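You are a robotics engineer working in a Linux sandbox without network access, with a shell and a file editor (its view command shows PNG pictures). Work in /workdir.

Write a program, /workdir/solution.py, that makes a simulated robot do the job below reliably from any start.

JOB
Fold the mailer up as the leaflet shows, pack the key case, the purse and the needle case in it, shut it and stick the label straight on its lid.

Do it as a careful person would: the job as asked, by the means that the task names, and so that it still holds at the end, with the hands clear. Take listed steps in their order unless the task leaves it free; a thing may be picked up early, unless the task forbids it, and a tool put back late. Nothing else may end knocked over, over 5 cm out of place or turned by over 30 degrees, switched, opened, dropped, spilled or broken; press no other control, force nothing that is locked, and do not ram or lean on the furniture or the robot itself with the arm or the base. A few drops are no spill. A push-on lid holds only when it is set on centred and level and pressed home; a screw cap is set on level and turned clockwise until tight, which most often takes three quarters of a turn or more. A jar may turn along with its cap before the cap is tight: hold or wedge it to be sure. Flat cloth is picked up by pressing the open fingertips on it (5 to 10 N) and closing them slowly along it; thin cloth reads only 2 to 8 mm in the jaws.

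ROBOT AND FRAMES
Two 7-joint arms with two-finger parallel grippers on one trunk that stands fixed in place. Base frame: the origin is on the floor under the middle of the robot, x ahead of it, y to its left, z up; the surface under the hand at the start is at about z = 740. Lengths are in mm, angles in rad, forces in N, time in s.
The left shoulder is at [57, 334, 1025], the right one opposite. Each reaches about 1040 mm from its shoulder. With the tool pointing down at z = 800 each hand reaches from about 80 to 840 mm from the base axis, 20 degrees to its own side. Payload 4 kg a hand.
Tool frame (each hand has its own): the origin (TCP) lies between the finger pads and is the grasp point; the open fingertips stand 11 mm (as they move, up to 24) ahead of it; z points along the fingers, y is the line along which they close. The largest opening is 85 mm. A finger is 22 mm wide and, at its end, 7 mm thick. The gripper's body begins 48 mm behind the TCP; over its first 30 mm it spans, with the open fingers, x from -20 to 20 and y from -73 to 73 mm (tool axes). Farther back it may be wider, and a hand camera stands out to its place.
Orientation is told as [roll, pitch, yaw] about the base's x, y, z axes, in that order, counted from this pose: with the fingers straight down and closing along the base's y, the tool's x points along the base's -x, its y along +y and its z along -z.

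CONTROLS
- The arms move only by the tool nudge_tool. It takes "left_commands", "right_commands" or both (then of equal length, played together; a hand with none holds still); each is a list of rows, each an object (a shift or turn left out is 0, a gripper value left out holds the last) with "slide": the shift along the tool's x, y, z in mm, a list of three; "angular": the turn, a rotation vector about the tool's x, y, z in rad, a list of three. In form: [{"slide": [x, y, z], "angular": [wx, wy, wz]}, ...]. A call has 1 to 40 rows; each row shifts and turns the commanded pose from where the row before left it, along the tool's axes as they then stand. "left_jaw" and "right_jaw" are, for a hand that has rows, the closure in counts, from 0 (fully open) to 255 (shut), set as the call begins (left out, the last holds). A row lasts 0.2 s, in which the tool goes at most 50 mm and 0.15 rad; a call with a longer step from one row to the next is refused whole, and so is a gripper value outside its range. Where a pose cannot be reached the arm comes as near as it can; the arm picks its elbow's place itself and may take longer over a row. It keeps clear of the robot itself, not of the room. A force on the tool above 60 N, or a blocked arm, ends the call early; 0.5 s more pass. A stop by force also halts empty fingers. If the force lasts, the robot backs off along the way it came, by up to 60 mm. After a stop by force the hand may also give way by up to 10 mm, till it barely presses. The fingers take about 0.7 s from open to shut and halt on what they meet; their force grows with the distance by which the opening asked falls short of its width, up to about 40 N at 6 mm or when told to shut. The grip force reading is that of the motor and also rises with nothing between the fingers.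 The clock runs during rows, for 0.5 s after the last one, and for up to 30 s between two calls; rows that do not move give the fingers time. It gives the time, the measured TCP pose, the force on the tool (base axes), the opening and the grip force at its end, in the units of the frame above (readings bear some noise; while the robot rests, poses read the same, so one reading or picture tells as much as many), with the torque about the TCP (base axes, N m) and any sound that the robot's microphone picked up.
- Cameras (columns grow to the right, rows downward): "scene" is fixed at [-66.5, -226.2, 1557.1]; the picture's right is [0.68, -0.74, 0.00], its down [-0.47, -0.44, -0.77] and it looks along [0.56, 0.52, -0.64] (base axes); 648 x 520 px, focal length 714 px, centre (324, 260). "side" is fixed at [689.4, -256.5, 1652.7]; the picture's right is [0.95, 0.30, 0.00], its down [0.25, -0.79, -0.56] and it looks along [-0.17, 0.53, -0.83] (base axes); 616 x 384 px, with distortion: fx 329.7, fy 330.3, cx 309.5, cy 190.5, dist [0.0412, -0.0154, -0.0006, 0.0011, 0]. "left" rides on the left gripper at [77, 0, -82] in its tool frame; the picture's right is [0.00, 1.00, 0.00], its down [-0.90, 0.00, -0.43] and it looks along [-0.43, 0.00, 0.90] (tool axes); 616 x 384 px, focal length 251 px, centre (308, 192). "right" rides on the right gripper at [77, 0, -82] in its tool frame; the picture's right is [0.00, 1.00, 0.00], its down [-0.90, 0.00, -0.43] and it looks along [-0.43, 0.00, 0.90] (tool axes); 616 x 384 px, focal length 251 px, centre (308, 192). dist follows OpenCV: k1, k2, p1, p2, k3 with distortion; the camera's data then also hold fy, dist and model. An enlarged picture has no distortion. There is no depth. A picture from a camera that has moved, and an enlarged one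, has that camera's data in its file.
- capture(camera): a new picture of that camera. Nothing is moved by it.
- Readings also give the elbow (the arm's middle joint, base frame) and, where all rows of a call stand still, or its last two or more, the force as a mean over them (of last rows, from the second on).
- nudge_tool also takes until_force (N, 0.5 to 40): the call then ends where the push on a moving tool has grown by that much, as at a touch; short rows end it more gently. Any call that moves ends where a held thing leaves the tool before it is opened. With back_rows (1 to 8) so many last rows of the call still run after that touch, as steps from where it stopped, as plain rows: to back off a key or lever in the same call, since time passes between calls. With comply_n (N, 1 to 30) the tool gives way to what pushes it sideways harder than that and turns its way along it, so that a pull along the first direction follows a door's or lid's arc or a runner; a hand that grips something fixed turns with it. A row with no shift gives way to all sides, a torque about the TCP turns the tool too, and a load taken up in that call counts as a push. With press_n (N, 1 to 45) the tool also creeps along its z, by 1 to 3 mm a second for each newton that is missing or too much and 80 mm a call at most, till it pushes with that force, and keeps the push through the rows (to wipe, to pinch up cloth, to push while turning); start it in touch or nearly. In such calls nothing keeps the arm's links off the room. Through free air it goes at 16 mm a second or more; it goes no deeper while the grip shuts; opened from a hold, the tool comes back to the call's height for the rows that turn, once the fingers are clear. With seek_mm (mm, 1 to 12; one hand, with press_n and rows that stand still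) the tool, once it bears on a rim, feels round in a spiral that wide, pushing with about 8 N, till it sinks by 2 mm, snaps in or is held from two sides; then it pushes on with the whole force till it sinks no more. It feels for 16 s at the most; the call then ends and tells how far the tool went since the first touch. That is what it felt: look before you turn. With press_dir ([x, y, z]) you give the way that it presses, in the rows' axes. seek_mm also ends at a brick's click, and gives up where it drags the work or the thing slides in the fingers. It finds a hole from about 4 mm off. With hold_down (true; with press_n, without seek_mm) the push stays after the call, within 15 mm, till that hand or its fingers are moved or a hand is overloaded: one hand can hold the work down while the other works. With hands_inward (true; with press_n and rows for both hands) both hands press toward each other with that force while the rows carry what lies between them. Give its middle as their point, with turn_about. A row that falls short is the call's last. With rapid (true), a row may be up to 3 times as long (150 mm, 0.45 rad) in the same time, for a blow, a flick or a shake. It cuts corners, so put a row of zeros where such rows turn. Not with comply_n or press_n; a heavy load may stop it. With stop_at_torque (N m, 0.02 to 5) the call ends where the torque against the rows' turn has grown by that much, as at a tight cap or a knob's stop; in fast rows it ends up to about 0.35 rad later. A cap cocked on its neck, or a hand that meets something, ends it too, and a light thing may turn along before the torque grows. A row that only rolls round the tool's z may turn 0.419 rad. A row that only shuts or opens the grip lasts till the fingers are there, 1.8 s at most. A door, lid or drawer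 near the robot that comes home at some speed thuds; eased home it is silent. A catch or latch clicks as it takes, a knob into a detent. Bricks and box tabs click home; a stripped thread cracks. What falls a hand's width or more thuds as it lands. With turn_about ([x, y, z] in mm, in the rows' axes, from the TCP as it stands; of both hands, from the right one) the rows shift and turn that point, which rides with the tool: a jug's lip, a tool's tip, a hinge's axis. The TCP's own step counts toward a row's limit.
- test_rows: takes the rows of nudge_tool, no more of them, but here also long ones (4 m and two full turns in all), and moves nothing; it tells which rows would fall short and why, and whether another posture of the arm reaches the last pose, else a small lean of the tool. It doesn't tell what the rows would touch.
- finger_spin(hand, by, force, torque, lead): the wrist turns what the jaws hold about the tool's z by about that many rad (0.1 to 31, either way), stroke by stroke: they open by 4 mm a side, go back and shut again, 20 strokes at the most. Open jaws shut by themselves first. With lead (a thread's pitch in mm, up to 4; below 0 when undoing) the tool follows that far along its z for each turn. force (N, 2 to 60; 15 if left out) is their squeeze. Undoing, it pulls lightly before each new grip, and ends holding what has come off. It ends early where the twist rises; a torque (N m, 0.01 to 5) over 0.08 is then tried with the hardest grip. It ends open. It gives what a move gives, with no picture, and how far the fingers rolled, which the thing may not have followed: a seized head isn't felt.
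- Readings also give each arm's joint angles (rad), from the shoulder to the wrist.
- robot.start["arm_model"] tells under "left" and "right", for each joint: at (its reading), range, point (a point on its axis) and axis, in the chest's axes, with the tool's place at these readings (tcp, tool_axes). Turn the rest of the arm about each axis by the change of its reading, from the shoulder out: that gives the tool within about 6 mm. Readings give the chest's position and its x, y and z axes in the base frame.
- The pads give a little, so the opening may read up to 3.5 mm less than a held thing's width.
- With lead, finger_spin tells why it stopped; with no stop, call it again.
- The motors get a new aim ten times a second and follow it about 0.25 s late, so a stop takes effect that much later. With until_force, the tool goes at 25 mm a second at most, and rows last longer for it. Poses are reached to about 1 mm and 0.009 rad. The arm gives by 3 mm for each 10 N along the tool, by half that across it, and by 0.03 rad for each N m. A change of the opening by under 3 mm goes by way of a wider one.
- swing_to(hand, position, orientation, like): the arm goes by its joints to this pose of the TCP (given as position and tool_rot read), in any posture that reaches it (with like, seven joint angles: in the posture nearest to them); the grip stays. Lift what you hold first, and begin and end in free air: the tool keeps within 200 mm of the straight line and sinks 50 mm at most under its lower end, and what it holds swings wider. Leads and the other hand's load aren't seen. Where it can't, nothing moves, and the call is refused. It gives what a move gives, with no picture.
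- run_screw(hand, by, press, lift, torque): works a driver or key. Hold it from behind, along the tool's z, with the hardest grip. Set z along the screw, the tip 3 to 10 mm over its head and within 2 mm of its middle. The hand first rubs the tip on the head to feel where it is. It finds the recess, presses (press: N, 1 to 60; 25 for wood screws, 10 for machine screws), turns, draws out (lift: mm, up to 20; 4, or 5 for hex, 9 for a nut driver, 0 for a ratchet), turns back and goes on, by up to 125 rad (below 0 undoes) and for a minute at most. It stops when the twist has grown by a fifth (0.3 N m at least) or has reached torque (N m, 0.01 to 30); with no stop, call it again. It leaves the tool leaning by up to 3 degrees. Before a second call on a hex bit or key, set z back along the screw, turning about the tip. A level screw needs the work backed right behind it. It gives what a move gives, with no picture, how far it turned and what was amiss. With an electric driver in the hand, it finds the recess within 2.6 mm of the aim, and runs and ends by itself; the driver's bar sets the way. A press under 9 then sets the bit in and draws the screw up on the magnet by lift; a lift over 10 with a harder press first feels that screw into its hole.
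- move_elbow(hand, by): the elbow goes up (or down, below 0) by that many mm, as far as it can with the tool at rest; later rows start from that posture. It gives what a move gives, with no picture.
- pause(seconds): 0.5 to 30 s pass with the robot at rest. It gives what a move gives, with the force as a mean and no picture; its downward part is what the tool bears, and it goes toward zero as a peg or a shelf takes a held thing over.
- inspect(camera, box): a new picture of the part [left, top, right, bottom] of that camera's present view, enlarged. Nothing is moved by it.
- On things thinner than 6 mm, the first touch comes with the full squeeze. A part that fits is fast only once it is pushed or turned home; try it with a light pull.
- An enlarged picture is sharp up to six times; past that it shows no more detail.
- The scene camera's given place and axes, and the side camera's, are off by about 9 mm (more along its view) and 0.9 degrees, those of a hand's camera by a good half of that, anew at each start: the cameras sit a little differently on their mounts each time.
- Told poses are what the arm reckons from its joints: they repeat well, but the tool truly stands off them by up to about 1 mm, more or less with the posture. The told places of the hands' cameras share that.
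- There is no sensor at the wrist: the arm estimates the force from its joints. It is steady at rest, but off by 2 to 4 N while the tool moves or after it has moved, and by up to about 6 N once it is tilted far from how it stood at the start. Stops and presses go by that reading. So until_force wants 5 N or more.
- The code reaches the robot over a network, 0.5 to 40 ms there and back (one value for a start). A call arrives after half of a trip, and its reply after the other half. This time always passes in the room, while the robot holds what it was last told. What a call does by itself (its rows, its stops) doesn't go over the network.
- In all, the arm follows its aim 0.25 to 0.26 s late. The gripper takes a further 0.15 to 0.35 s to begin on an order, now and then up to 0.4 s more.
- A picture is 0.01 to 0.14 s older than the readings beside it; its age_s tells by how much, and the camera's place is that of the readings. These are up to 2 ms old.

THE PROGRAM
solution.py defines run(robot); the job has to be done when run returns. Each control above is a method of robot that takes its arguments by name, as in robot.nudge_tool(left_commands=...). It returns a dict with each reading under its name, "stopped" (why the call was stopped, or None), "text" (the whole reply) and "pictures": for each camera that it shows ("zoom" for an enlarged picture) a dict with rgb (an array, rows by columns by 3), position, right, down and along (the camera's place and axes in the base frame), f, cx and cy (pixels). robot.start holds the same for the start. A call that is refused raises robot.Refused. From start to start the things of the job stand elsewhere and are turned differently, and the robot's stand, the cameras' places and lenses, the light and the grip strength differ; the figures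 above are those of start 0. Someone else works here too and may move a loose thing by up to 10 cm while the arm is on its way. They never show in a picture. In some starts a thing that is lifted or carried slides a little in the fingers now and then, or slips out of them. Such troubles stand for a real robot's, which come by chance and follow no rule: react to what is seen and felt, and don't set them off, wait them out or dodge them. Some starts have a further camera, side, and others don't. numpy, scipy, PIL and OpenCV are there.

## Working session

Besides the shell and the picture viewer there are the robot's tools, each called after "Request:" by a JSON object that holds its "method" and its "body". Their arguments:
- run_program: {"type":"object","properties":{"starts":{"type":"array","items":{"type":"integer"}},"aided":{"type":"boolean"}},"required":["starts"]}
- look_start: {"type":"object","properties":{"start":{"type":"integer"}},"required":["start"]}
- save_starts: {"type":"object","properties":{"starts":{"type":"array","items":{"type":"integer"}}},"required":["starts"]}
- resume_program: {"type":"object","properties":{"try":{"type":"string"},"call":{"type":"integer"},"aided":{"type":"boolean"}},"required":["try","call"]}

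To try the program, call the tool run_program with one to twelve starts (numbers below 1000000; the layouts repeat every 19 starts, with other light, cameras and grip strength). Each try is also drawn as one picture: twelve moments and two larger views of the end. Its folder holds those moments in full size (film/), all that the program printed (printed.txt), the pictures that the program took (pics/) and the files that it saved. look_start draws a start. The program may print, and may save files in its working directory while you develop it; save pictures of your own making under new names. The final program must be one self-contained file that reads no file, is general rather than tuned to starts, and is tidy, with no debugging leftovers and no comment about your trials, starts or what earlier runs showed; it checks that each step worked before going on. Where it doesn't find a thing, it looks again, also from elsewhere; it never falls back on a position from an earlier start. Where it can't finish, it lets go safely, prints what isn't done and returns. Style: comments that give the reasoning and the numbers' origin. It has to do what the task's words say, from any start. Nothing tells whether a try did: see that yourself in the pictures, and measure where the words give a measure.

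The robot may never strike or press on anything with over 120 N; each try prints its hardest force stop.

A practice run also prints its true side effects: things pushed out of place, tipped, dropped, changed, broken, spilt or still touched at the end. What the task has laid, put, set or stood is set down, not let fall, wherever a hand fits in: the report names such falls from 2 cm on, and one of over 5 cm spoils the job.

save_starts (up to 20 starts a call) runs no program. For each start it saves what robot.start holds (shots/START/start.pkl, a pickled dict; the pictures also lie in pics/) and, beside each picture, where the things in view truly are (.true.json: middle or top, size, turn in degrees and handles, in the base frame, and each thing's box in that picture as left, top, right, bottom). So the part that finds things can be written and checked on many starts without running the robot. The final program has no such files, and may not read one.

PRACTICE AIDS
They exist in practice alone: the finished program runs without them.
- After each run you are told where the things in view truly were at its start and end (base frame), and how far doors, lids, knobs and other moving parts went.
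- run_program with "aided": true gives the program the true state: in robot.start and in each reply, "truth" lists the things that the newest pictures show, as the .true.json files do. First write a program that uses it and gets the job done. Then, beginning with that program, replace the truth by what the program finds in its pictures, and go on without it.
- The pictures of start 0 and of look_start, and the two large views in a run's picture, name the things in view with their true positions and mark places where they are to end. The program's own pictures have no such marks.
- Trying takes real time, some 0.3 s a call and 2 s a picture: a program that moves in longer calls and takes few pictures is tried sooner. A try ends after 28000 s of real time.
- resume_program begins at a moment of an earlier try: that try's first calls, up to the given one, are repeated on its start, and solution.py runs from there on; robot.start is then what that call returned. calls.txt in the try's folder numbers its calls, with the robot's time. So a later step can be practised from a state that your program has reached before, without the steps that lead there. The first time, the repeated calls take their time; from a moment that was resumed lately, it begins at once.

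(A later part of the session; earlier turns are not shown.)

Request:
{"method": "run_program", "body": {"starts": [22,36,33,19,26,29,24,21], "aided": true}}

```text
start 22: the program ran to its end; ended at 332 s after 203 calls; force stops 1, the hardest at 60 N; side effects: none; picture: runs/067_start22/film.png
truly, at the start (base frame, mm): mailer middle [408.0, 266.0, 741.0], turned -97.0 degrees; key case middle [376.0, 573.0, 748.0], turned 154.0 degrees; mailer inside top [412.0, 265.0, 743.0], turned -97.0 degrees; purse middle [564.0, 605.0, 749.0], turned 5.0 degrees; needle case middle [296.0, 469.0, 748.0], turned 178.0 degrees; label middle [575.0, 5.0, 815.0], turned -78.0 degrees; mailer left inner wall middle [434.0, 472.0, 741.0], turned to 0.0 degrees (shut 90.0, open 0.0); mailer left wall top middle [429.0, 435.0, 741.0], turned to 0.0 degrees (shut 90.0, open 0.0); mailer left outer wall middle [425.0, 398.0, 741.0], turned to 0.0 degrees (shut 90.0, open 0.0); mailer right inner wall middle [383.0, 59.0, 741.0], turned to 0.0 degrees (shut 90.0, open 0.0); leather gusset middle [493.0, -153.0, 805.0], turned -90.0 degrees; mailer right wall top middle [388.0, 96.0, 741.0], turned to 0.0 degrees (shut 90.0, open 0.0); mailer left back ear middle [517.0, 376.0, 741.0], turned to 0.0 degrees (shut 90.0, open 0.0); mailer left front ear middle [329.0, 399.0, 741.0], turned to -0.0 degrees (shut 90.0, open 0.0); mailer right outer wall middle [392.0, 134.0, 741.0], turned to 0.0 degrees (shut 90.0, open 0.0); pocket wall middle [434.0, -205.0, 805.0], turned -90.0 degrees
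truly, at the end (base frame, mm): mailer middle [414.0, 326.0, 742.0], turned -106.0 degrees; key case middle [379.0, 681.0, 748.0], turned 90.0 degrees; mailer inside top [418.0, 325.0, 743.0], turned -106.0 degrees; purse middle [559.0, 665.0, 749.0], turned 90.0 degrees; needle case middle [469.0, 650.0, 748.0], turned 89.0 degrees; label middle [575.0, 5.0, 815.0], turned -78.0 degrees; mailer back wall middle [507.0, 300.0, 742.0], turned to -0.0 degrees (shut 90.0, open 0.0); mailer right back ear middle [471.0, 182.0, 742.0], turned to 0.4 degrees (shut 90.0, open 0.0); mailer lid middle [597.0, 273.0, 742.0], turned to 0.2 degrees (shut 90.0, open 0.0); mailer right lid wing middle [566.0, 165.0, 742.0], turned to 0.3 degrees (shut 90.0, open 0.0); mailer tuck flap middle [673.0, 251.0, 766.0], turned to 50.7 degrees (shut 90.0, open 0.0); mailer right outer wall middle [377.0, 198.0, 742.0], turned to 0.0 degrees (shut 90.0, open 0.0); mailer front wall middle [351.0, 344.0, 775.0], turned to 82.8 degrees (shut 90.0, open 0.0); mailer right front ear middle [317.0, 227.0, 774.0], turned to -0.7 degrees (shut 90.0, open 0.0); mailer right wall top middle [367.0, 162.0, 742.0], turned to 0.1 degrees (shut 90.0, open 0.0); mailer left lid wing middle [629.0, 382.0, 742.0], turned to 0.3 degrees (shut 90.0, open 0.0)
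truly, parts that move: mailer left inner wall turns from 90 (shut) to 0 (open) degrees: 0 at the start, 0 to 0 on the way, 0 at the end; mailer left wall top turns from 90 (shut) to 0 (open) degrees: 0 at the start, -0.1 to 0 on the way, -0.1 at the end; mailer left outer wall turns from 90 (shut) to 0 (open) degrees: 0 at the start, 0 to 0.3 on the way, 0.1 at the end; mailer right inner wall turns from 90 (shut) to 0 (open) degrees: 0 at the start, 0 to 0 on the way, -0 at the end; mailer right wall top turns from 90 (shut) to 0 (open) degrees: 0 at the start, 0 to 0.3 on the way, 0.1 at the end; mailer left back ear turns from 90 (shut) to 0 (open) degrees: 0 at the start, 0 to 0.4 on the way, 0.4 at the end; mailer left front ear turns from 90 (shut) to 0 (open) degrees: -0 at the start, -13 to 0.1 on the way, -0.7 at the end; mailer right outer wall turns from 90 (shut) to 0 (open) degrees: 0 at the start, 0 to 0.2 on the way, 0 at the end
FAILED in back_wall a move was stopped: right hand out of reach, approached as far as the arm can: row 1 (row 1: the arm would mee

start 36: the program ran to its end; ended at 839 s after 441 calls; force stops 0; side effects: none; picture: runs/067_start36/film.png
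truly, at the start (base frame, mm): mailer middle [446.0, 377.0, 741.0], turned -64.0 degrees; key case middle [597.0, 661.0, 748.0], turned 165.0 degrees; mailer inside top [450.0, 378.0, 743.0], turned -64.0 degrees; purse middle [318.0, 679.0, 749.0], turned -95.0 degrees; needle case middle [421.0, 746.0, 748.0], turned 82.0 degrees; label middle [606.0, 61.0, 815.0], turned -65.0 degrees; mailer left outer wall middle [388.0, 496.0, 741.0], turned to 0.0 degrees (shut 90.0, open 0.0); mailer left front ear middle [307.0, 445.0, 741.0], turned to -0.0 degrees (shut 90.0, open 0.0); mailer left wall top middle [371.0, 530.0, 741.0], turned to 0.0 degrees (shut 90.0, open 0.0); mailer left inner wall middle [354.0, 563.0, 741.0], turned to 0.0 degrees (shut 90.0, open 0.0); mailer front wall middle [360.0, 334.0, 741.0], turned to 0.0 degrees (shut 90.0, open 0.0); mailer left back ear middle [477.0, 528.0, 741.0], turned to 0.0 degrees (shut 90.0, open 0.0); leather gusset middle [543.0, -103.0, 805.0], turned -90.0 degrees; mailer right front ear middle [415.0, 225.0, 741.0], turned to -0.0 degrees (shut 90.0, open 0.0); pocket wall middle [484.0, -155.0, 805.0], turned -90.0 degrees; top frame middle [365.0, -155.0, 761.0], turned -90.0 degrees
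truly, at the end (base frame, mm): mailer middle [635.0, 301.0, 741.0], turned -106.0 degrees; key case middle [638.0, 297.0, 751.0], turned 164.0 degrees; mailer inside top [639.0, 300.0, 743.0], turned -106.0 degrees; purse middle [635.0, 298.0, 769.0], turned -16.0 degrees; needle case middle [636.0, 297.0, 786.0], turned -17.0 degrees; label middle [606.0, 61.0, 815.0], turned -65.0 degrees; mailer tuck flap middle [574.0, 318.0, 881.0], turned to -16.1 degrees (shut 90.0, open 0.0); mailer lid middle [648.0, 297.0, 836.0], turned to 70.5 degrees (shut 90.0, open 0.0); mailer left lid wing middle [661.0, 384.0, 812.0], turned to 88.5 degrees (shut 90.0, open 0.0); mailer front wall middle [573.0, 318.0, 776.0], turned to 85.4 degrees (shut 90.0, open 0.0); mailer right lid wing middle [613.0, 216.0, 812.0], turned to 88.4 degrees (shut 90.0, open 0.0); mailer left wall top middle [661.0, 392.0, 811.0], turned to 88.2 degrees (shut 90.0, open 0.0); mailer right wall top middle [609.0, 209.0, 811.0], turned to 89.8 degrees (shut 90.0, open 0.0); label feeder middle [639.0, 77.0, 777.0], turned -65.0 degrees; mailer left front ear middle [625.0, 402.0, 777.0], turned to 89.5 degrees (shut 90.0, open 0.0); leather gusset middle [543.0, -103.0, 805.0], turned -90.0 degrees
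truly, parts that move: mailer left outer wall turns from 90 (shut) to 0 (open) degrees: 0 at the start, -0.1 to 90.5 on the way, 89.6 at the end; mailer left front ear turns from 90 (shut) to 0 (open) degrees: -0 at the start, -17.5 to 147.6 on the way, 89.5 at the end; mailer left wall top turns from 90 (shut) to 0 (open) degrees: 0 at the start, -0.4 to 94.5 on the way, 88.2 at the end; mailer left inner wall turns from 90 (shut) to 0 (open) degrees: 0 at the start, 0 to 138 on the way, 91.5 at the end; mailer front wall turns from 90 (shut) to 0 (open) degrees: 0 at the start, -0.1 to 142.8 on the way, 85.4 at the end; mailer left back ear turns from 90 (shut) to 0 (open) degrees: 0 at the start, -21.9 to 149.3 on the way, 89.5 at the end; mailer right front ear turns from 90 (shut) to 0 (open) degrees: -0 at the start, -17.5 to 150.4 on the way, 89.5 at the end; mailer left lid wing turns from 90 (shut) to 0 (open) degrees: 0 at the start, -0.1 to 95.2 on the way, 88.5 at the end
FAILED in shut the lid did not stay shut

start 33: the program ran to its end; ended at 830 s after 416 calls; force stops 0; side effects: none; picture: runs/067_start33/film.png
truly, at the start (base frame, mm): mailer middle [477.0, 252.0, 741.0], turned -118.0 degrees; key case middle [366.0, 452.0, 748.0], turned 36.0 degrees; mailer inside top [481.0, 250.0, 743.0], turned -118.0 degrees; purse middle [617.0, 588.0, 749.0], turned -35.0 degrees; needle case middle [513.0, 540.0, 748.0], turned -33.0 degrees; label middle [602.0, -50.0, 815.0], turned -90.0 degrees; mailer right inner wall middle [380.0, 68.0, 741.0], turned to 0.0 degrees (shut 90.0, open 0.0); mailer right wall top middle [398.0, 101.0, 741.0], turned to 0.0 degrees (shut 90.0, open 0.0); mailer right outer wall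 middle [415.0, 134.0, 741.0], turned to 0.0 degrees (shut 90.0, open 0.0); mailer right back ear middle [504.0, 100.0, 741.0], turned to 0.0 degrees (shut 90.0, open 0.0); mailer right front ear middle [336.0, 188.0, 741.0], turned to -0.0 degrees (shut 90.0, open 0.0); mailer left front ear middle [450.0, 405.0, 741.0], turned to -0.0 degrees (shut 90.0, open 0.0); mailer right lid wing middle [594.0, 64.0, 741.0], turned to 0.0 degrees (shut 90.0, open 0.0); mailer left inner wall middle [574.0, 437.0, 741.0], turned to 0.0 degrees (shut 90.0, open 0.0); mailer left wall top middle [556.0, 404.0, 741.0], turned to 0.0 degrees (shut 90.0, open 0.0); label feeder middle [639.0, -50.0, 777.0], turned -90.0 degrees
truly, at the end (base frame, mm): mailer middle [603.0, 237.0, 741.0], turned -92.0 degrees; key case middle [602.0, 236.0, 751.0], turned -2.0 degrees; purse middle [601.0, 236.0, 769.0], turned -1.0 degrees; needle case middle [606.0, 238.0, 786.0], turned 177.0 degrees; label middle [602.0, -50.0, 815.0], turned -90.0 degrees; mailer tuck flap middle [619.0, 236.0, 953.0], turned to 3.7 degrees (shut 90.0, open 0.0); mailer right lid wing middle [623.0, 139.0, 860.0], turned to 69.0 degrees (shut 90.0, open 0.0); mailer lid middle [650.0, 235.0, 867.0], turned to 22.3 degrees (shut 90.0, open 0.0); mailer right wall top middle [599.0, 141.0, 810.0], turned to 90.6 degrees (shut 90.0, open 0.0); mailer left lid wing middle [634.0, 337.0, 861.0], turned to 55.4 degrees (shut 90.0, open 0.0); mailer right outer wall middle [599.0, 138.0, 776.0], turned to 89.6 degrees (shut 90.0, open 0.0); mailer right inner wall middle [599.0, 145.0, 776.0], turned to 88.8 degrees (shut 90.0, open 0.0); mailer right back ear middle [635.0, 140.0, 776.0], turned to 89.5 degrees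 (shut 90.0, open 0.0); mailer right front ear middle [563.0, 143.0, 777.0], turned to 89.5 degrees (shut 90.0, open 0.0); mailer left wall top middle [607.0, 332.0, 810.0], turned to 92.6 degrees (shut 90.0, open 0.0); mailer back wall middle [667.0, 234.0, 776.0], turned to 86.2 degrees (shut 90.0, open 0.0)
truly, parts that move: mailer right inner wall turns from 90 (shut) to 0 (open) degrees: 0 at the start, 0 to 138.3 on the way, 88.8 at the end; mailer right wall top turns from 90 (shut) to 0 (open) degrees: 0 at the start, -0.5 to 92.6 on the way, 90.6 at the end; mailer right outer wall turns from 90 (shut) to 0 (open) degrees: 0 at the start, -0.1 to 90.5 on the way, 89.6 at the end; mailer right back ear turns from 90 (shut) to 0 (open) degrees: 0 at the start, -21.8 to 147.3 on the way, 89.5 at the end; mailer right front ear turns from 90 (shut) to 0 (open) degrees: -0 at the start, -16.9 to 148.8 on the way, 89.5 at the end; mailer left front ear turns from 90 (shut) to 0 (open) degrees: -0 at the start, -16.9 to 148 on the way, 89.5 at the end; mailer right lid wing turns from 90 (shut) to 0 (open) degrees: 0 at the start, -0.2 to 96.9 on the way, 69 at the end; mailer left inner wall turns from 90 (shut) to 0 (open) degrees: 0 at the start, -0.1 to 131.2 on the way, 86.6 at the end
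FAILED in shut the flap would not fold

start 19: the program ran to its end; ended at 759 s after 392 calls; force stops 0; side effects: none; picture: runs/067_start19/film.png
truly, at the start (base frame, mm): mailer middle [414.0, 255.0, 741.0], turned -94.0 degrees; key case middle [347.0, 651.0, 748.0], turned -139.0 degrees; mailer inside top [418.0, 254.0, 743.0], turned -94.0 degrees; purse middle [629.0, 473.0, 749.0], turned 101.0 degrees; needle case middle [630.0, 591.0, 748.0], turned -43.0 degrees; label middle [679.0, -31.0, 815.0], turned -53.0 degrees; mailer left inner wall middle [427.0, 462.0, 741.0], turned to 0.0 degrees (shut 90.0, open 0.0); mailer left wall top middle [424.0, 425.0, 741.0], turned to 0.0 degrees (shut 90.0, open 0.0); mailer left outer wall middle [422.0, 387.0, 741.0], turned to 0.0 degrees (shut 90.0, open 0.0); mailer left back ear middle [516.0, 371.0, 741.0], turned to 0.0 degrees (shut 90.0, open 0.0); mailer right inner wall middle [401.0, 47.0, 741.0], turned to 0.0 degrees (shut 90.0, open 0.0); leaflet middle [792.0, 571.0, 873.0], turned -90.0 degrees; mailer left lid wing middle [611.0, 355.0, 741.0], turned to 0.0 degrees (shut 90.0, open 0.0); mailer right wall top middle [403.0, 84.0, 741.0], turned to 0.0 degrees (shut 90.0, open 0.0); mailer left front ear middle [327.0, 383.0, 741.0], turned to -0.0 degrees (shut 90.0, open 0.0); mailer right outer wall middle [405.0, 122.0, 741.0], turned to 0.0 degrees (shut 90.0, open 0.0)
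truly, at the end (base frame, mm): mailer middle [605.0, 238.0, 741.0], turned -92.0 degrees; key case middle [606.0, 235.0, 751.0], turned 178.0 degrees; mailer inside top [609.0, 238.0, 743.0], turned -92.0 degrees; purse middle [607.0, 236.0, 769.0], turned -1.0 degrees; needle case middle [608.0, 235.0, 786.0], turned -3.0 degrees; label middle [679.0, -31.0, 815.0], turned -53.0 degrees; mailer right lid wing middle [630.0, 136.0, 861.0], turned to 56.2 degrees (shut 90.0, open 0.0); mailer tuck flap middle [623.0, 237.0, 952.0], turned to 7.6 degrees (shut 90.0, open 0.0); mailer right wall top middle [602.0, 143.0, 810.0], turned to 91.5 degrees (shut 90.0, open 0.0); mailer lid middle [654.0, 236.0, 867.0], turned to 23.0 degrees (shut 90.0, open 0.0); mailer left lid wing middle [637.0, 339.0, 861.0], turned to 54.6 degrees (shut 90.0, open 0.0); mailer right outer wall middle [602.0, 140.0, 776.0], turned to 89.6 degrees (shut 90.0, open 0.0); mailer right inner wall middle [602.0, 147.0, 776.0], turned to 87.9 degrees (shut 90.0, open 0.0); mailer right front ear middle [565.0, 144.0, 777.0], turned to 89.5 degrees (shut 90.0, open 0.0); mailer right back ear middle [639.0, 142.0, 777.0], turned to 89.5 degrees (shut 90.0, open 0.0); mailer left wall top middle [608.0, 333.0, 810.0], turned to 92.2 degrees (shut 90.0, open 0.0)
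truly, parts that move: mailer left inner wall turns from 90 (shut) to 0 (open) degrees: 0 at the start, 0 to 138.7 on the way, 86.8 at the end; mailer left wall top turns from 90 (shut) to 0 (open) degrees: 0 at the start, -0.4 to 94 on the way, 92.2 at the end; mailer left outer wall turns from 90 (shut) to 0 (open) degrees: 0 at the start, -0.1 to 90.4 on the way, 89.6 at the end; mailer left back ear turns from 90 (shut) to 0 (open) degrees: 0 at the start, -24.3 to 150.8 on the way, 89.5 at the end; mailer right inner wall turns from 90 (shut) to 0 (open) degrees: 0 at the start, -0.1 to 139.8 on the way, 87.9 at the end; mailer left lid wing turns from 90 (shut) to 0 (open) degrees: 0 at the start, 0 to 95.1 on the way, 54.6 at the end; mailer right wall top turns from 90 (shut) to 0 (open) degrees: 0 at the start, -0.6 to 94 on the way, 91.5 at the end; mailer left front ear turns from 90 (shut) to 0 (open) degrees: -0 at the start, -18.8 to 142.7 on the way, 89.5 at the end
FAILED in shut the flap would not fold

start 26: the program ran to its end; ended at 228 s after 132 calls; force stops 0; side effects: none; picture: runs/067_start26/film.png
truly, at the start (base frame, mm): mailer middle [446.0, 264.0, 741.0], turned 30.0 degrees; key case middle [495.0, 624.0, 748.0], turned -154.0 degrees; mailer inside top [444.0, 267.0, 743.0], turned 30.0 degrees; purse middle [650.0, 711.0, 749.0], turned 152.0 degrees; needle case middle [645.0, 597.0, 748.0], turned -52.0 degrees; label middle [583.0, -4.0, 815.0], turned -73.0 degrees; mailer tuck flap middle [306.0, 507.0, 741.0], turned to -0.0 degrees (shut 90.0, open 0.0); mailer right lid wing middle [449.0, 485.0, 741.0], turned to 0.0 degrees (shut 90.0, open 0.0); mailer lid middle [351.0, 429.0, 741.0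], turned to -0.0 degrees (shut 90.0, open 0.0); mailer left front ear middle [388.0, 120.0, 741.0], turned to -0.0 degrees (shut 90.0, open 0.0); mailer right back ear middle [505.0, 407.0, 741.0], turned to 0.0 degrees (shut 90.0, open 0.0); mailer left wall top middle [298.0, 178.0, 741.0], turned to -0.0 degrees (shut 90.0, open 0.0); mailer left outer wall middle [331.0, 197.0, 741.0], turned to -0.0 degrees (shut 90.0, open 0.0); mailer left inner wall middle [266.0, 160.0, 741.0], turned to -0.0 degrees (shut 90.0, open 0.0); mailer back wall middle [398.0, 347.0, 741.0], turned to -0.0 degrees (shut 90.0, open 0.0); mailer front wall middle [494.0, 181.0, 741.0], turned to 0.0 degrees (shut 90.0, open 0.0)
truly, at the end (base frame, mm): mailer middle [418.0, 259.0, 742.0], turned 0.0 degrees; key case middle [516.0, 680.0, 748.0], turned -90.0 degrees; mailer inside top [418.0, 263.0, 743.0], turned 0.0 degrees; purse middle [650.0, 711.0, 749.0], turned 152.0 degrees; needle case middle [645.0, 597.0, 748.0], turned -52.0 degrees; label middle [583.0, -4.0, 815.0], turned -73.0 degrees; mailer right lid wing middle [532.0, 449.0, 742.0], turned to 0.2 degrees (shut 90.0, open 0.0); mailer left wall top middle [248.0, 260.0, 740.0], turned to -0.9 degrees (shut 90.0, open 0.0); mailer left inner wall middle [210.0, 260.0, 739.0], turned to 0.3 degrees (shut 90.0, open 0.0); mailer left front ear middle [295.0, 165.0, 742.0], turned to 0.0 degrees (shut 90.0, open 0.0); mailer left outer wall middle [285.0, 259.0, 741.0], turned to -1.5 degrees (shut 90.0, open 0.0); mailer tuck flap middle [420.0, 540.0, 742.0], turned to 0.1 degrees (shut 90.0, open 0.0); mailer lid middle [420.0, 449.0, 742.0], turned to 0.0 degrees (shut 90.0, open 0.0); mailer right back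 ear middle [542.0, 353.0, 742.0], turned to 0.2 degrees (shut 90.0, open 0.0); mailer left back ear middle [296.0, 354.0, 742.0], turned to -0.0 degrees (shut 90.0, open 0.0); mailer front wall middle [418.0, 163.0, 742.0], turned to 0.0 degrees (shut 90.0, open 0.0)
truly, parts that move: mailer tuck flap turns from 90 (shut) to 0 (open) degrees: -0 at the start, -0 to 0.1 on the way, 0.1 at the end; mailer right lid wing turns from 90 (shut) to 0 (open) degrees: 0 at the start, 0 to 0.2 on the way, 0.2 at the end; mailer lid turns from 90 (shut) to 0 (open) degrees: -0 at the start, -0 to 0.2 on the way, 0 at the end; mailer left front ear turns from 90 (shut) to 0 (open) degrees: -0 at the start, -0 to -0 on the way, 0 at the end; mailer right back ear turns from 90 (shut) to 0 (open) degrees: 0 at the start, 0 to 0.2 on the way, 0.2 at the end; mailer left wall top turns from 90 (shut) to 0 (open) degrees: -0 at the start, -0.9 to -0 on the way, -0.9 at the end; mailer left outer wall turns from 90 (shut) to 0 (open) degrees: -0 at the start, -3.3 to -0 on the way, -1.5 at the end; mailer left inner wall turns from 90 (shut) to 0 (open) degrees: -0 at the start, -0 to 0.3 on the way, 0.3 at the end
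FAILED in make_room the blank could not be brought to a clear place

start 29: the program ran to its end; ended at 241 s after 144 calls; force stops 0; side effects: none; picture: runs/067_start29/film.png
truly, at the start (base frame, mm): mailer middle [451.0, 184.0, 741.0], turned -98.0 degrees; key case middle [347.0, 659.0, 748.0], turned 16.0 degrees; mailer inside top [455.0, 184.0, 743.0], turned -98.0 degrees; purse middle [343.0, 552.0, 749.0], turned 100.0 degrees; needle case middle [603.0, 603.0, 748.0], turned 92.0 degrees; label middle [672.0, -25.0, 815.0], turned -119.0 degrees; mailer right front ear middle [341.0, 76.0, 741.0], turned to -0.0 degrees (shut 90.0, open 0.0); mailer right wall top middle [429.0, 15.0, 741.0], turned to 0.0 degrees (shut 90.0, open 0.0); mailer right outer wall middle [434.0, 52.0, 741.0], turned to 0.0 degrees (shut 90.0, open 0.0); mailer right inner wall middle [424.0, -22.0, 741.0], turned to 0.0 degrees (shut 90.0, open 0.0); mailer right back ear middle [529.0, 50.0, 741.0], turned to 0.0 degrees (shut 90.0, open 0.0); mailer front wall middle [357.0, 197.0, 741.0], turned to 0.0 degrees (shut 90.0, open 0.0); mailer left inner wall middle [479.0, 391.0, 741.0], turned to 0.0 degrees (shut 90.0, open 0.0); mailer left wall top middle [474.0, 354.0, 741.0], turned to 0.0 degrees (shut 90.0, open 0.0); mailer left front ear middle [374.0, 318.0, 741.0], turned to -0.0 degrees (shut 90.0, open 0.0); mailer left outer wall middle [469.0, 316.0, 741.0], turned to 0.0 degrees (shut 90.0, open 0.0)
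truly, at the end (base frame, mm): mailer middle [434.0, 289.0, 742.0], turned -96.0 degrees; key case middle [347.0, 659.0, 748.0], turned 16.0 degrees; mailer inside top [438.0, 289.0, 743.0], turned -96.0 degrees; purse middle [470.0, 634.0, 749.0], turned -91.0 degrees; needle case middle [603.0, 603.0, 748.0], turned 92.0 degrees; label middle [672.0, -25.0, 815.0], turned -119.0 degrees; mailer lid middle [624.0, 271.0, 742.0], turned to 0.4 degrees (shut 90.0, open 0.0); mailer back wall middle [530.0, 280.0, 741.0], turned to -0.0 degrees (shut 90.0, open 0.0); mailer tuck flap middle [703.0, 263.0, 766.0], turned to 50.1 degrees (shut 90.0, open 0.0); mailer right lid wing middle [613.0, 158.0, 742.0], turned to 0.4 degrees (shut 90.0, open 0.0); mailer right back ear middle [517.0, 158.0, 742.0], turned to 0.3 degrees (shut 90.0, open 0.0); mailer left lid wing middle [635.0, 383.0, 742.0], turned to 0.3 degrees (shut 90.0, open 0.0); mailer left back ear middle [541.0, 402.0, 742.0], turned to 0.2 degrees (shut 90.0, open 0.0); mailer right outer wall middle [421.0, 157.0, 741.0], turned to -0.0 degrees (shut 90.0, open 0.0); mailer front wall middle [370.0, 296.0, 776.0], turned to 84.2 degrees (shut 90.0, open 0.0); mailer right wall top middle [418.0, 119.0, 742.0], turned to 0.1 degrees (shut 90.0, open 0.0)
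truly, parts that move: mailer right front ear turns from 90 (shut) to 0 (open) degrees: -0 at the start, -19.7 to 0.1 on the way, -7.5 at the end; mailer right wall top turns from 90 (shut) to 0 (open) degrees: 0 at the start, 0 to 0.2 on the way, 0.1 at the end; mailer right outer wall turns from 90 (shut) to 0 (open) degrees: 0 at the start, 0 to 0.1 on the way, -0 at the end; mailer right inner wall turns from 90 (shut) to 0 (open) degrees: 0 at the start, 0 to 0 on the way, -0 at the end; mailer right back ear turns from 90 (shut) to 0 (open) degrees: 0 at the start, 0 to 0.4 on the way, 0.3 at the end; mailer front wall turns from 90 (shut) to 0 (open) degrees: 0 at the start, 0 to 143.6 on the way, 84.2 at the end; mailer left inner wall turns from 90 (shut) to 0 (open) degrees: 0 at the start, 0 to 0 on the way, -0 at the end; mailer left wall top turns from 90 (shut) to 0 (open) degrees: 0 at the start, -0.1 to 0 on the way, -0.1 at the end
FAILED in back_wall a move was stopped: right hand out of reach, approached as far as the arm can: row 1 (row 1: the arm would mee

start 24: the program ran to its end; ended at 183 s after 107 calls; force stops 0; side effects: none; picture: runs/067_start24/film.png
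truly, at the start (base frame, mm): mailer middle [472.0, 286.0, 741.0], turned -111.0 degrees; key case middle [408.0, 636.0, 748.0], turned -71.0 degrees; mailer inside top [476.0, 285.0, 743.0], turned -111.0 degrees; purse middle [308.0, 635.0, 749.0], turned -114.0 degrees; needle case middle [553.0, 682.0, 748.0], turned 176.0 degrees; label middle [587.0, 20.0, 815.0], turned -124.0 degrees; mailer right inner wall middle [398.0, 92.0, 742.0], turned to 0.0 degrees (shut 90.0, open 0.0); mailer right wall top middle [412.0, 126.0, 742.0], turned to 0.0 degrees (shut 90.0, open 0.0); mailer right outer wall middle [425.0, 162.0, 742.0], turned to 0.0 degrees (shut 90.0, open 0.0); mailer left inner wall middle [546.0, 481.0, 742.0], turned to 0.0 degrees (shut 90.0, open 0.0); leather gusset middle [543.0, -153.0, 805.0], turned -90.0 degrees; mailer left wall top middle [533.0, 446.0, 742.0], turned to 0.0 degrees (shut 90.0, open 0.0); mailer right back ear middle [517.0, 138.0, 742.0], turned to 0.0 degrees (shut 90.0, open 0.0); mailer right front ear middle [340.0, 205.0, 741.0], turned to -0.0 degrees (shut 90.0, open 0.0); pocket wall middle [484.0, -205.0, 805.0], turned -90.0 degrees; mailer left front ear middle [427.0, 434.0, 742.0], turned to 0.0 degrees (shut 90.0, open 0.0)
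truly, at the end (base frame, mm): mailer middle [427.0, 351.0, 742.0], turned -99.0 degrees; key case middle [411.0, 694.0, 748.0], turned 91.0 degrees; mailer inside top [431.0, 350.0, 743.0], turned -99.0 degrees; purse middle [308.0, 635.0, 749.0], turned -114.0 degrees; needle case middle [553.0, 682.0, 748.0], turned 176.0 degrees; label middle [587.0, 20.0, 815.0], turned -124.0 degrees; mailer back wall middle [522.0, 337.0, 742.0], turned to -0.0 degrees (shut 90.0, open 0.0); mailer lid middle [615.0, 323.0, 742.0], turned to -0.0 degrees (shut 90.0, open 0.0); mailer right lid wing middle [599.0, 211.0, 742.0], turned to 0.4 degrees (shut 90.0, open 0.0); mailer right back ear middle [503.0, 216.0, 742.0], turned to 0.2 degrees (shut 90.0, open 0.0); mailer tuck flap middle [695.0, 311.0, 765.0], turned to 49.3 degrees (shut 90.0, open 0.0); mailer left lid wing middle [633.0, 434.0, 742.0], turned to 0.3 degrees (shut 90.0, open 0.0); mailer right outer wall middle [407.0, 219.0, 742.0], turned to -0.0 degrees (shut 90.0, open 0.0); mailer left back ear middle [539.0, 458.0, 742.0], turned to 0.3 degrees (shut 90.0, open 0.0); mailer front wall middle [363.0, 360.0, 776.0], turned to 83.8 degrees (shut 90.0, open 0.0); mailer right wall top middle [402.0, 182.0, 742.0], turned to 0.0 degrees (shut 90.0, open 0.0)
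truly, parts that move: mailer right inner wall turns from 90 (shut) to 0 (open) degrees: 0 at the start, 0 to 0 on the way, -0 at the end; mailer right wall top turns from 90 (shut) to 0 (open) degrees: 0 at the start, 0 to 0 on the way, 0 at the end; mailer right outer wall turns from 90 (shut) to 0 (open) degrees: 0 at the start, 0 to 0.3 on the way, -0 at the end; mailer left inner wall turns from 90 (shut) to 0 (open) degrees: 0 at the start, 0 to 0 on the way, 0 at the end; mailer left wall top turns from 90 (shut) to 0 (open) degrees: 0 at the start, 0 to 0 on the way, -0 at the end; mailer right back ear turns from 90 (shut) to 0 (open) degrees: 0 at the start, 0 to 0.2 on the way, 0.2 at the end; mailer right front ear turns from 90 (shut) to 0 (open) degrees: -0 at the start, -18.3 to 0.2 on the way, -6.4 at the end; mailer left front ear turns from 90 (shut) to 0 (open) degrees: 0 at the start, -18.3 to 0 on the way, -6.4 at the end
FAILED in back_wall a move was stopped: right hand out of reach, approached as far as the arm can: row 1 (row 1: the arm would mee

start 21: the program ran to its end; ended at 810 s after 396 calls; force stops 0; side effects: none; picture: runs/067_start21/film.png
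truly, at the start (base frame, mm): mailer middle [451.0, 257.0, 741.0], turned -97.0 degrees; key case middle [398.0, 598.0, 748.0], turned -158.0 degrees; mailer inside top [455.0, 256.0, 743.0], turned -97.0 degrees; purse middle [427.0, 734.0, 749.0], turned -160.0 degrees; needle case middle [673.0, 538.0, 748.0], turned -25.0 degrees; label middle [777.0, 87.0, 815.0], turned -72.0 degrees; mailer right inner wall middle [426.0, 50.0, 741.0], turned to 0.0 degrees (shut 90.0, open 0.0); mailer right wall top middle [430.0, 87.0, 741.0], turned to 0.0 degrees (shut 90.0, open 0.0); mailer right outer wall middle [435.0, 125.0, 741.0], turned to 0.0 degrees (shut 90.0, open 0.0); mailer right front ear middle [342.0, 147.0, 741.0], turned to -0.0 degrees (shut 90.0, open 0.0); mailer right back ear middle [530.0, 124.0, 741.0], turned to 0.0 degrees (shut 90.0, open 0.0); top frame middle [415.0, -205.0, 761.0], turned -90.0 degrees; pocket wall middle [534.0, -205.0, 805.0], turned -90.0 degrees; leather gusset middle [593.0, -153.0, 805.0], turned -90.0 degrees; frame rest middle [415.0, -205.0, 748.0], turned -90.0 degrees; mailer left inner wall middle [475.0, 464.0, 741.0], turned to 0.0 degrees (shut 90.0, open 0.0)
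truly, at the end (base frame, mm): mailer middle [603.0, 240.0, 741.0], turned -93.0 degrees; key case middle [601.0, 239.0, 751.0], turned 178.0 degrees; mailer inside top [607.0, 240.0, 743.0], turned -93.0 degrees; purse middle [602.0, 240.0, 769.0], turned 178.0 degrees; needle case middle [606.0, 240.0, 786.0], turned -3.0 degrees; label middle [777.0, 87.0, 815.0], turned -72.0 degrees; mailer tuck flap middle [619.0, 239.0, 951.0], turned to 10.1 degrees (shut 90.0, open 0.0); mailer right lid wing middle [626.0, 137.0, 861.0], turned to 55.4 degrees (shut 90.0, open 0.0); mailer right wall top middle [598.0, 145.0, 810.0], turned to 91.8 degrees (shut 90.0, open 0.0); mailer lid middle [652.0, 237.0, 867.0], turned to 23.0 degrees (shut 90.0, open 0.0); mailer left lid wing middle [637.0, 340.0, 861.0], turned to 55.8 degrees (shut 90.0, open 0.0); mailer right outer wall middle [598.0, 142.0, 776.0], turned to 89.6 degrees (shut 90.0, open 0.0); mailer right inner wall middle [598.0, 149.0, 776.0], turned to 87.6 degrees (shut 90.0, open 0.0); mailer right back ear middle [635.0, 143.0, 777.0], turned to 89.5 degrees (shut 90.0, open 0.0); mailer right front ear middle [562.0, 147.0, 777.0], turned to 89.5 degrees (shut 90.0, open 0.0); mailer left wall top middle [608.0, 335.0, 810.0], turned to 92.4 degrees (shut 90.0, open 0.0)
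truly, parts that move: mailer right inner wall turns from 90 (shut) to 0 (open) degrees: 0 at the start, 0 to 139.1 on the way, 87.6 at the end; mailer right wall top turns from 90 (shut) to 0 (open) degrees: 0 at the start, -0.7 to 94 on the way, 91.8 at the end; mailer right outer wall turns from 90 (shut) to 0 (open) degrees: 0 at the start, -0.1 to 90.5 on the way, 89.6 at the end; mailer right front ear turns from 90 (shut) to 0 (open) degrees: -0 at the start, -16.1 to 146 on the way, 89.5 at the end; mailer right back ear turns from 90 (shut) to 0 (open) degrees: 0 at the start, -25.9 to 152.2 on the way, 89.5 at the end; mailer left inner wall turns from 90 (shut) to 0 (open) degrees: 0 at the start, 0 to 138.6 on the way, 86.5 at the end; mailer left wall top turns from 90 (shut) to 0 (open) degrees: 0 at the start, -0.4 to 94.9 on the way, 92.4 at the end; mailer left back ear turns from 90 (shut) to 0 (open) degrees: 0 at the start, -25.9 to 145.9 on the way, 89.5 at the end
FAILED in shut the flap would not fold
```

```bash
cd /workdir; for s in 22 29 24 26; do echo "##### $s"; grep -v "^  #.*test of" runs/067_start$s/log.txt | cut -c1-210 | tail -22; done
```

```text
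##### 22
drag to [435. 315.] -106 B [480. 260.] -102.0 C [600. 235.]
#133 t205 make_room blank at [427 309] -106 err [1.4 1.8] -0.0 | 
drag to [435. 315.] -106 B [480. 260.] -102.0 C [600. 235.]
#142 t219 make_room blank at [427 309] -106 err [1.4 2.2] -0.1 | 
== front_wall #142 t219 real 326
#148 t229 front_wall look at [428 311] -106 err [3.8 0.2] 0.2 | <<< BAD
  #149 limit left [-0.15, 0.53, 0.07, 2.53, -0.38, 0.09, 0.87]
  #152 STOP stopped in row 3 (right hand): the force on the tool passed its limit at 60 N (the readings are from after the
#157 t245 front_wall measure at [436 313] -106 err [ 2.3 -1.3] 0.1 front=-3(0) | 
  #158 limit left [-0.15, 0.54, 0.06, 2.52, -0.38, 0.09, 0.86]
#164 t257 front_wall measure at [439 313] -106 err [ 2.2 -0.7] 0.0 front=7(10) | 
  #165 limit left [-0.14, 0.53, 0.08, 2.52, -0.38, 0.11, 0.86]
#171 t276 front_wall measure at [439 314] -106 err [2.4 0.3] -0.2 front=83(83) lfe=-2(-1) rfe=-11(-1) | <<< BAD
== back_wall #173 t280 real 461
#179 t290 raise_lid look at [440 315] -105 err [2.3 2. ] -0.3 | 
#187 t304 raise_lid measure at [439 318] -106 err [2.7 0.8] -0.0 flap=15(16) | 
  #194 right hand out of reach, approached as far as the arm can: row 2 (row 2: the arm would meet the other arm; short by 36.0 mm and 0.087 rad)
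  #195 right hand out of reach, approached as far as the arm can: row 1 (row 1: the arm would meet the other arm; short by 42.0 mm and 0.087 rad)
FAILED #195 t321 back_wall a move was stopped: right hand out of reach, approached as far as the arm can: row 1 (row 1: the arm would mee ['back_wall:1385', 'f:1832', 'raise_lid:1372', 'park:1106', 'go:1054', '
{'front': 83.0, 'back': -0.0, 'lid': -0.0, 'flap': 89.4, 'lo': 0.1, 'lt': 0.0, 'li': 0.0, 'lfe': -0.7, 'lbe': 0.4, 'lw': 0.3, 'ro': 0.0, 'rt': 0.1, 'ri': 0.0, 'rfe': -0.7, 'rbe': 0.4, 'rw': 0.3}
  #202 right hand out of reach, approached as far as the arm can: row 6 (row 6: the arm would meet the other arm; short by 5.0 mm and 0.0 rad)
  #203 right hand out of reach, approached as far as the arm can: row 1 (row 1: the arm would meet the other arm; short by 16.0 mm and 0.0 rad)
##### 29
drag to [453. 285.] -94 B [500. 230.] -94.0 C [600. 235.]
#65 t99 make_room blank at [449 260] -96 err [1.7 0.7] 0.5 | 
drag to [453. 285.] -94 B [500. 230.] -94.0 C [600. 235.]
#74 t112 make_room blank at [448 271] -95 err [1.3 0.1] 0.2 | 
drag to [453. 285.] -94 B [500. 230.] -94.0 C [600. 235.]
#83 t126 make_room blank at [450 277] -95 err [1.3 0.5] 0.4 | 
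drag to [453. 285.] -94 B [500. 230.] -94.0 C [600. 235.]
#92 t138 make_room blank at [452 280] -95 err [1.1 0.6] 0.1 | 
== front_wall #92 t138 real 213
#98 t147 front_wall look at [454 283] -95 err [1.4 1.1] 0.0 | 
#105 t161 front_wall measure at [462 284] -95 err [0.8 1. ] 0.0 front=11(10) | 
#112 t181 front_wall measure at [462 285] -95 err [1.  1.2] -0.1 front=85(85) lfe=-8(-8) rfe=-8(-8) | 
== back_wall #114 t185 real 310
#120 t194 raise_lid look at [461 286] -95 err [0.9 2.9] 0.0 | 
#128 t207 raise_lid measure at [461 286] -95 err [0.9 3.6] 0.1 flap=17(16) | <<< BAD
  #134 right hand out of reach, approached as far as the arm can: row 2 (row 2: the arm would meet the other arm; short by 18.0 mm and 0.0 rad)
  #135 right hand out of reach, approached as far as the arm can: row 1 (row 1: the arm would meet the other arm; short by 28.0 mm and 0.0 rad)
  #136 right hand out of reach, approached as far as the arm can: row 1 (row 1: the arm would meet the other arm; short by 29.0 mm and 0.0 rad)
FAILED #136 t224 back_wall a move was stopped: right hand out of reach, approached as far as the arm can: row 1 (row 1: the arm would mee ['back_wall:1385', 'f:1832', 'raise_lid:1371', 'let_go:1099', 'go:1054',
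{'front': 84.5, 'back': -0.1, 'lid': 0.0, 'flap': 88.9, 'lo': 0.0, 'lt': 0.0, 'li': 0.0, 'lfe': -7.5, 'lbe': 0.2, 'lw': 0.3, 'ro': 0.0, 'rt': 0.1, 'ri': -0.0, 'rfe': -7.5, 'rbe': 0.3, 'rw': 0.4}
  #143 right hand out of reach, approached as far as the arm can: row 12 (row 12: the arm would meet the other arm; short by 15.0 mm and 0.0 rad)
  #144 right hand out of reach, approached as far as the arm can: row 1 (row 1: the arm would meet the other arm; short by 14.0 mm and 0.0 rad)
##### 24
#13 t17 make_room blank at [472 286] -111 err [-0.  -0.2] 0.1 | 
#21 t29 picked lean 25 spin -72 w47.5 key case true [408.0, 636.0, 748.0] -71.0 tilt 0 err [1. 0.] -1
#29 t48 make_room blank at [472 286] -111 err [-0.1 -0.2] 0.1 | 
drag to [441. 345.] -98 B [500. 230.] -94.0 C [600. 235.]
#38 t62 make_room blank at [439 328] -98 err [0.1 0.3] 0.4 | 
drag to [441. 345.] -98 B [500. 230.] -94.0 C [600. 235.]
#47 t75 make_room blank at [440 338] -98 err [-0.5 -0.3] -0.5 | 
drag to [441. 345.] -98 B [500. 230.] -94.0 C [600. 235.]
#56 t89 make_room blank at [440 340] -98 err [-0.3 -0.4] -0.5 | 
== front_wall #56 t89 real 122
#62 t100 front_wall look at [442 343] -98 err [-0.1  0.8] -0.2 | 
#69 t113 front_wall measure at [450 344] -98 err [0.3 0.7] -0.4 front=12(10) | 
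#76 t132 front_wall measure at [450 344] -98 err [-0.3  1.2] -0.1 front=84(84) lfe=-7(-6) rfe=-7(-6) | 
== back_wall #78 t135 real 222
#84 t144 raise_lid look at [450 346] -98 err [1.1 2.2] 0.0 | 
#92 t158 raise_lid measure at [450 346] -98 err [0.7 1.7] -0.3 flap=15(16) | 
  #98 right hand out of reach, approached as far as the arm can: row 3 (row 3: the arm would meet the other arm; short by 23.0 mm and 0.0 rad)
  #99 right hand out of reach, approached as far as the arm can: row 1 (row 1: the arm would meet the other arm; short by 31.0 mm and 0.017 rad)
FAILED #99 t173 back_wall a move was stopped: right hand out of reach, approached as far as the arm can: row 1 (row 1: the arm would mee ['back_wall:1385', 'f:1832', 'raise_lid:1371', 'let_go:1099', 'go:1054', 
{'front': 84.1, 'back': -0.0, 'lid': 0.0, 'flap': 89.1, 'lo': 0.0, 'lt': 0.0, 'li': 0.0, 'lfe': -6.4, 'lbe': 0.3, 'lw': 0.3, 'ro': 0.0, 'rt': -0.0, 'ri': 0.0, 'rfe': -6.4, 'rbe': 0.2, 'rw': 0.4}
  #106 right hand out of reach, approached as far as the arm can: row 7 (row 7: the arm would meet the other arm; short by 15.0 mm and 0.0 rad)
  #107 right hand out of reach, approached as far as the arm can: row 1 (row 1: the arm would meet the other arm; short by 16.0 mm and 0.0 rad)
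##### 26
#38 t63 make_room blank at [430 267] 12 err [ 0.  -0.6] 0.0 | 
drag to [447. 345.] -98 B [500. 230.] -94.0 C [600. 235.]
#47 t80 make_room blank at [424 261] 6 err [ 0.1 -0.4] -0.0 | 
drag to [447. 345.] -98 B [500. 230.] -94.0 C [600. 235.]
#56 t95 make_room blank at [424 259] 5 err [-0.4 -0.6] -0.1 | 
drag to [447. 345.] -98 B [500. 230.] -94.0 C [600. 235.]
#65 t111 make_room blank at [424 257] 4 err [-0.3 -0.3] -0.4 | 
drag to [447. 345.] -98 B [500. 230.] -94.0 C [600. 235.]
#74 t128 make_room blank at [423 258] 3 err [-0.3 -0.6] 0.1 | 
drag to [447. 345.] -98 B [500. 230.] -94.0 C [600. 235.]
#83 t144 make_room blank at [421 258] 2 err [ 0.2 -0.2] -0.0 | 
drag to [447. 345.] -98 B [500. 230.] -94.0 C [600. 235.]
#92 t160 make_room blank at [420 257] 1 err [-0.1 -0.4] 0.1 | 
drag to [447. 345.] -98 B [500. 230.] -94.0 C [600. 235.]
#101 t176 make_room blank at [419 258] -0 err [ 0.  -0.5] 0.1 | 
drag to [447. 345.] -98 B [500. 230.] -94.0 C [600. 235.]
#110 t191 make_room blank at [419 258] -0 err [-0.2 -0.3] 0.1 | 
drag to [447. 345.] -98 B [500. 230.] -94.0 C [600. 235.]
#119 t208 make_room blank at [418 259] -0 err [ 0.1 -0.5] 0.1 | 
drag to [447. 345.] -98 B [500. 230.] -94.0 C [600. 235.]
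FAILED #125 t219 make_room the blank could not be brought to a clear place ['make_room:1144', 'attempts:21']
{'front': 0.0, 'back': -0.1, 'lid': 0.0, 'flap': 0.1, 'lo': -1.5, 'lt': -0.9, 'li': 0.3, 'lfe': 0.0, 'lbe': -0.0, 'ro': 0.2, 'rt': 0.0, 'ri': 0.0, 'rfe': 0.1, 'rbe': 0.2, 'rw': 0.2}
```

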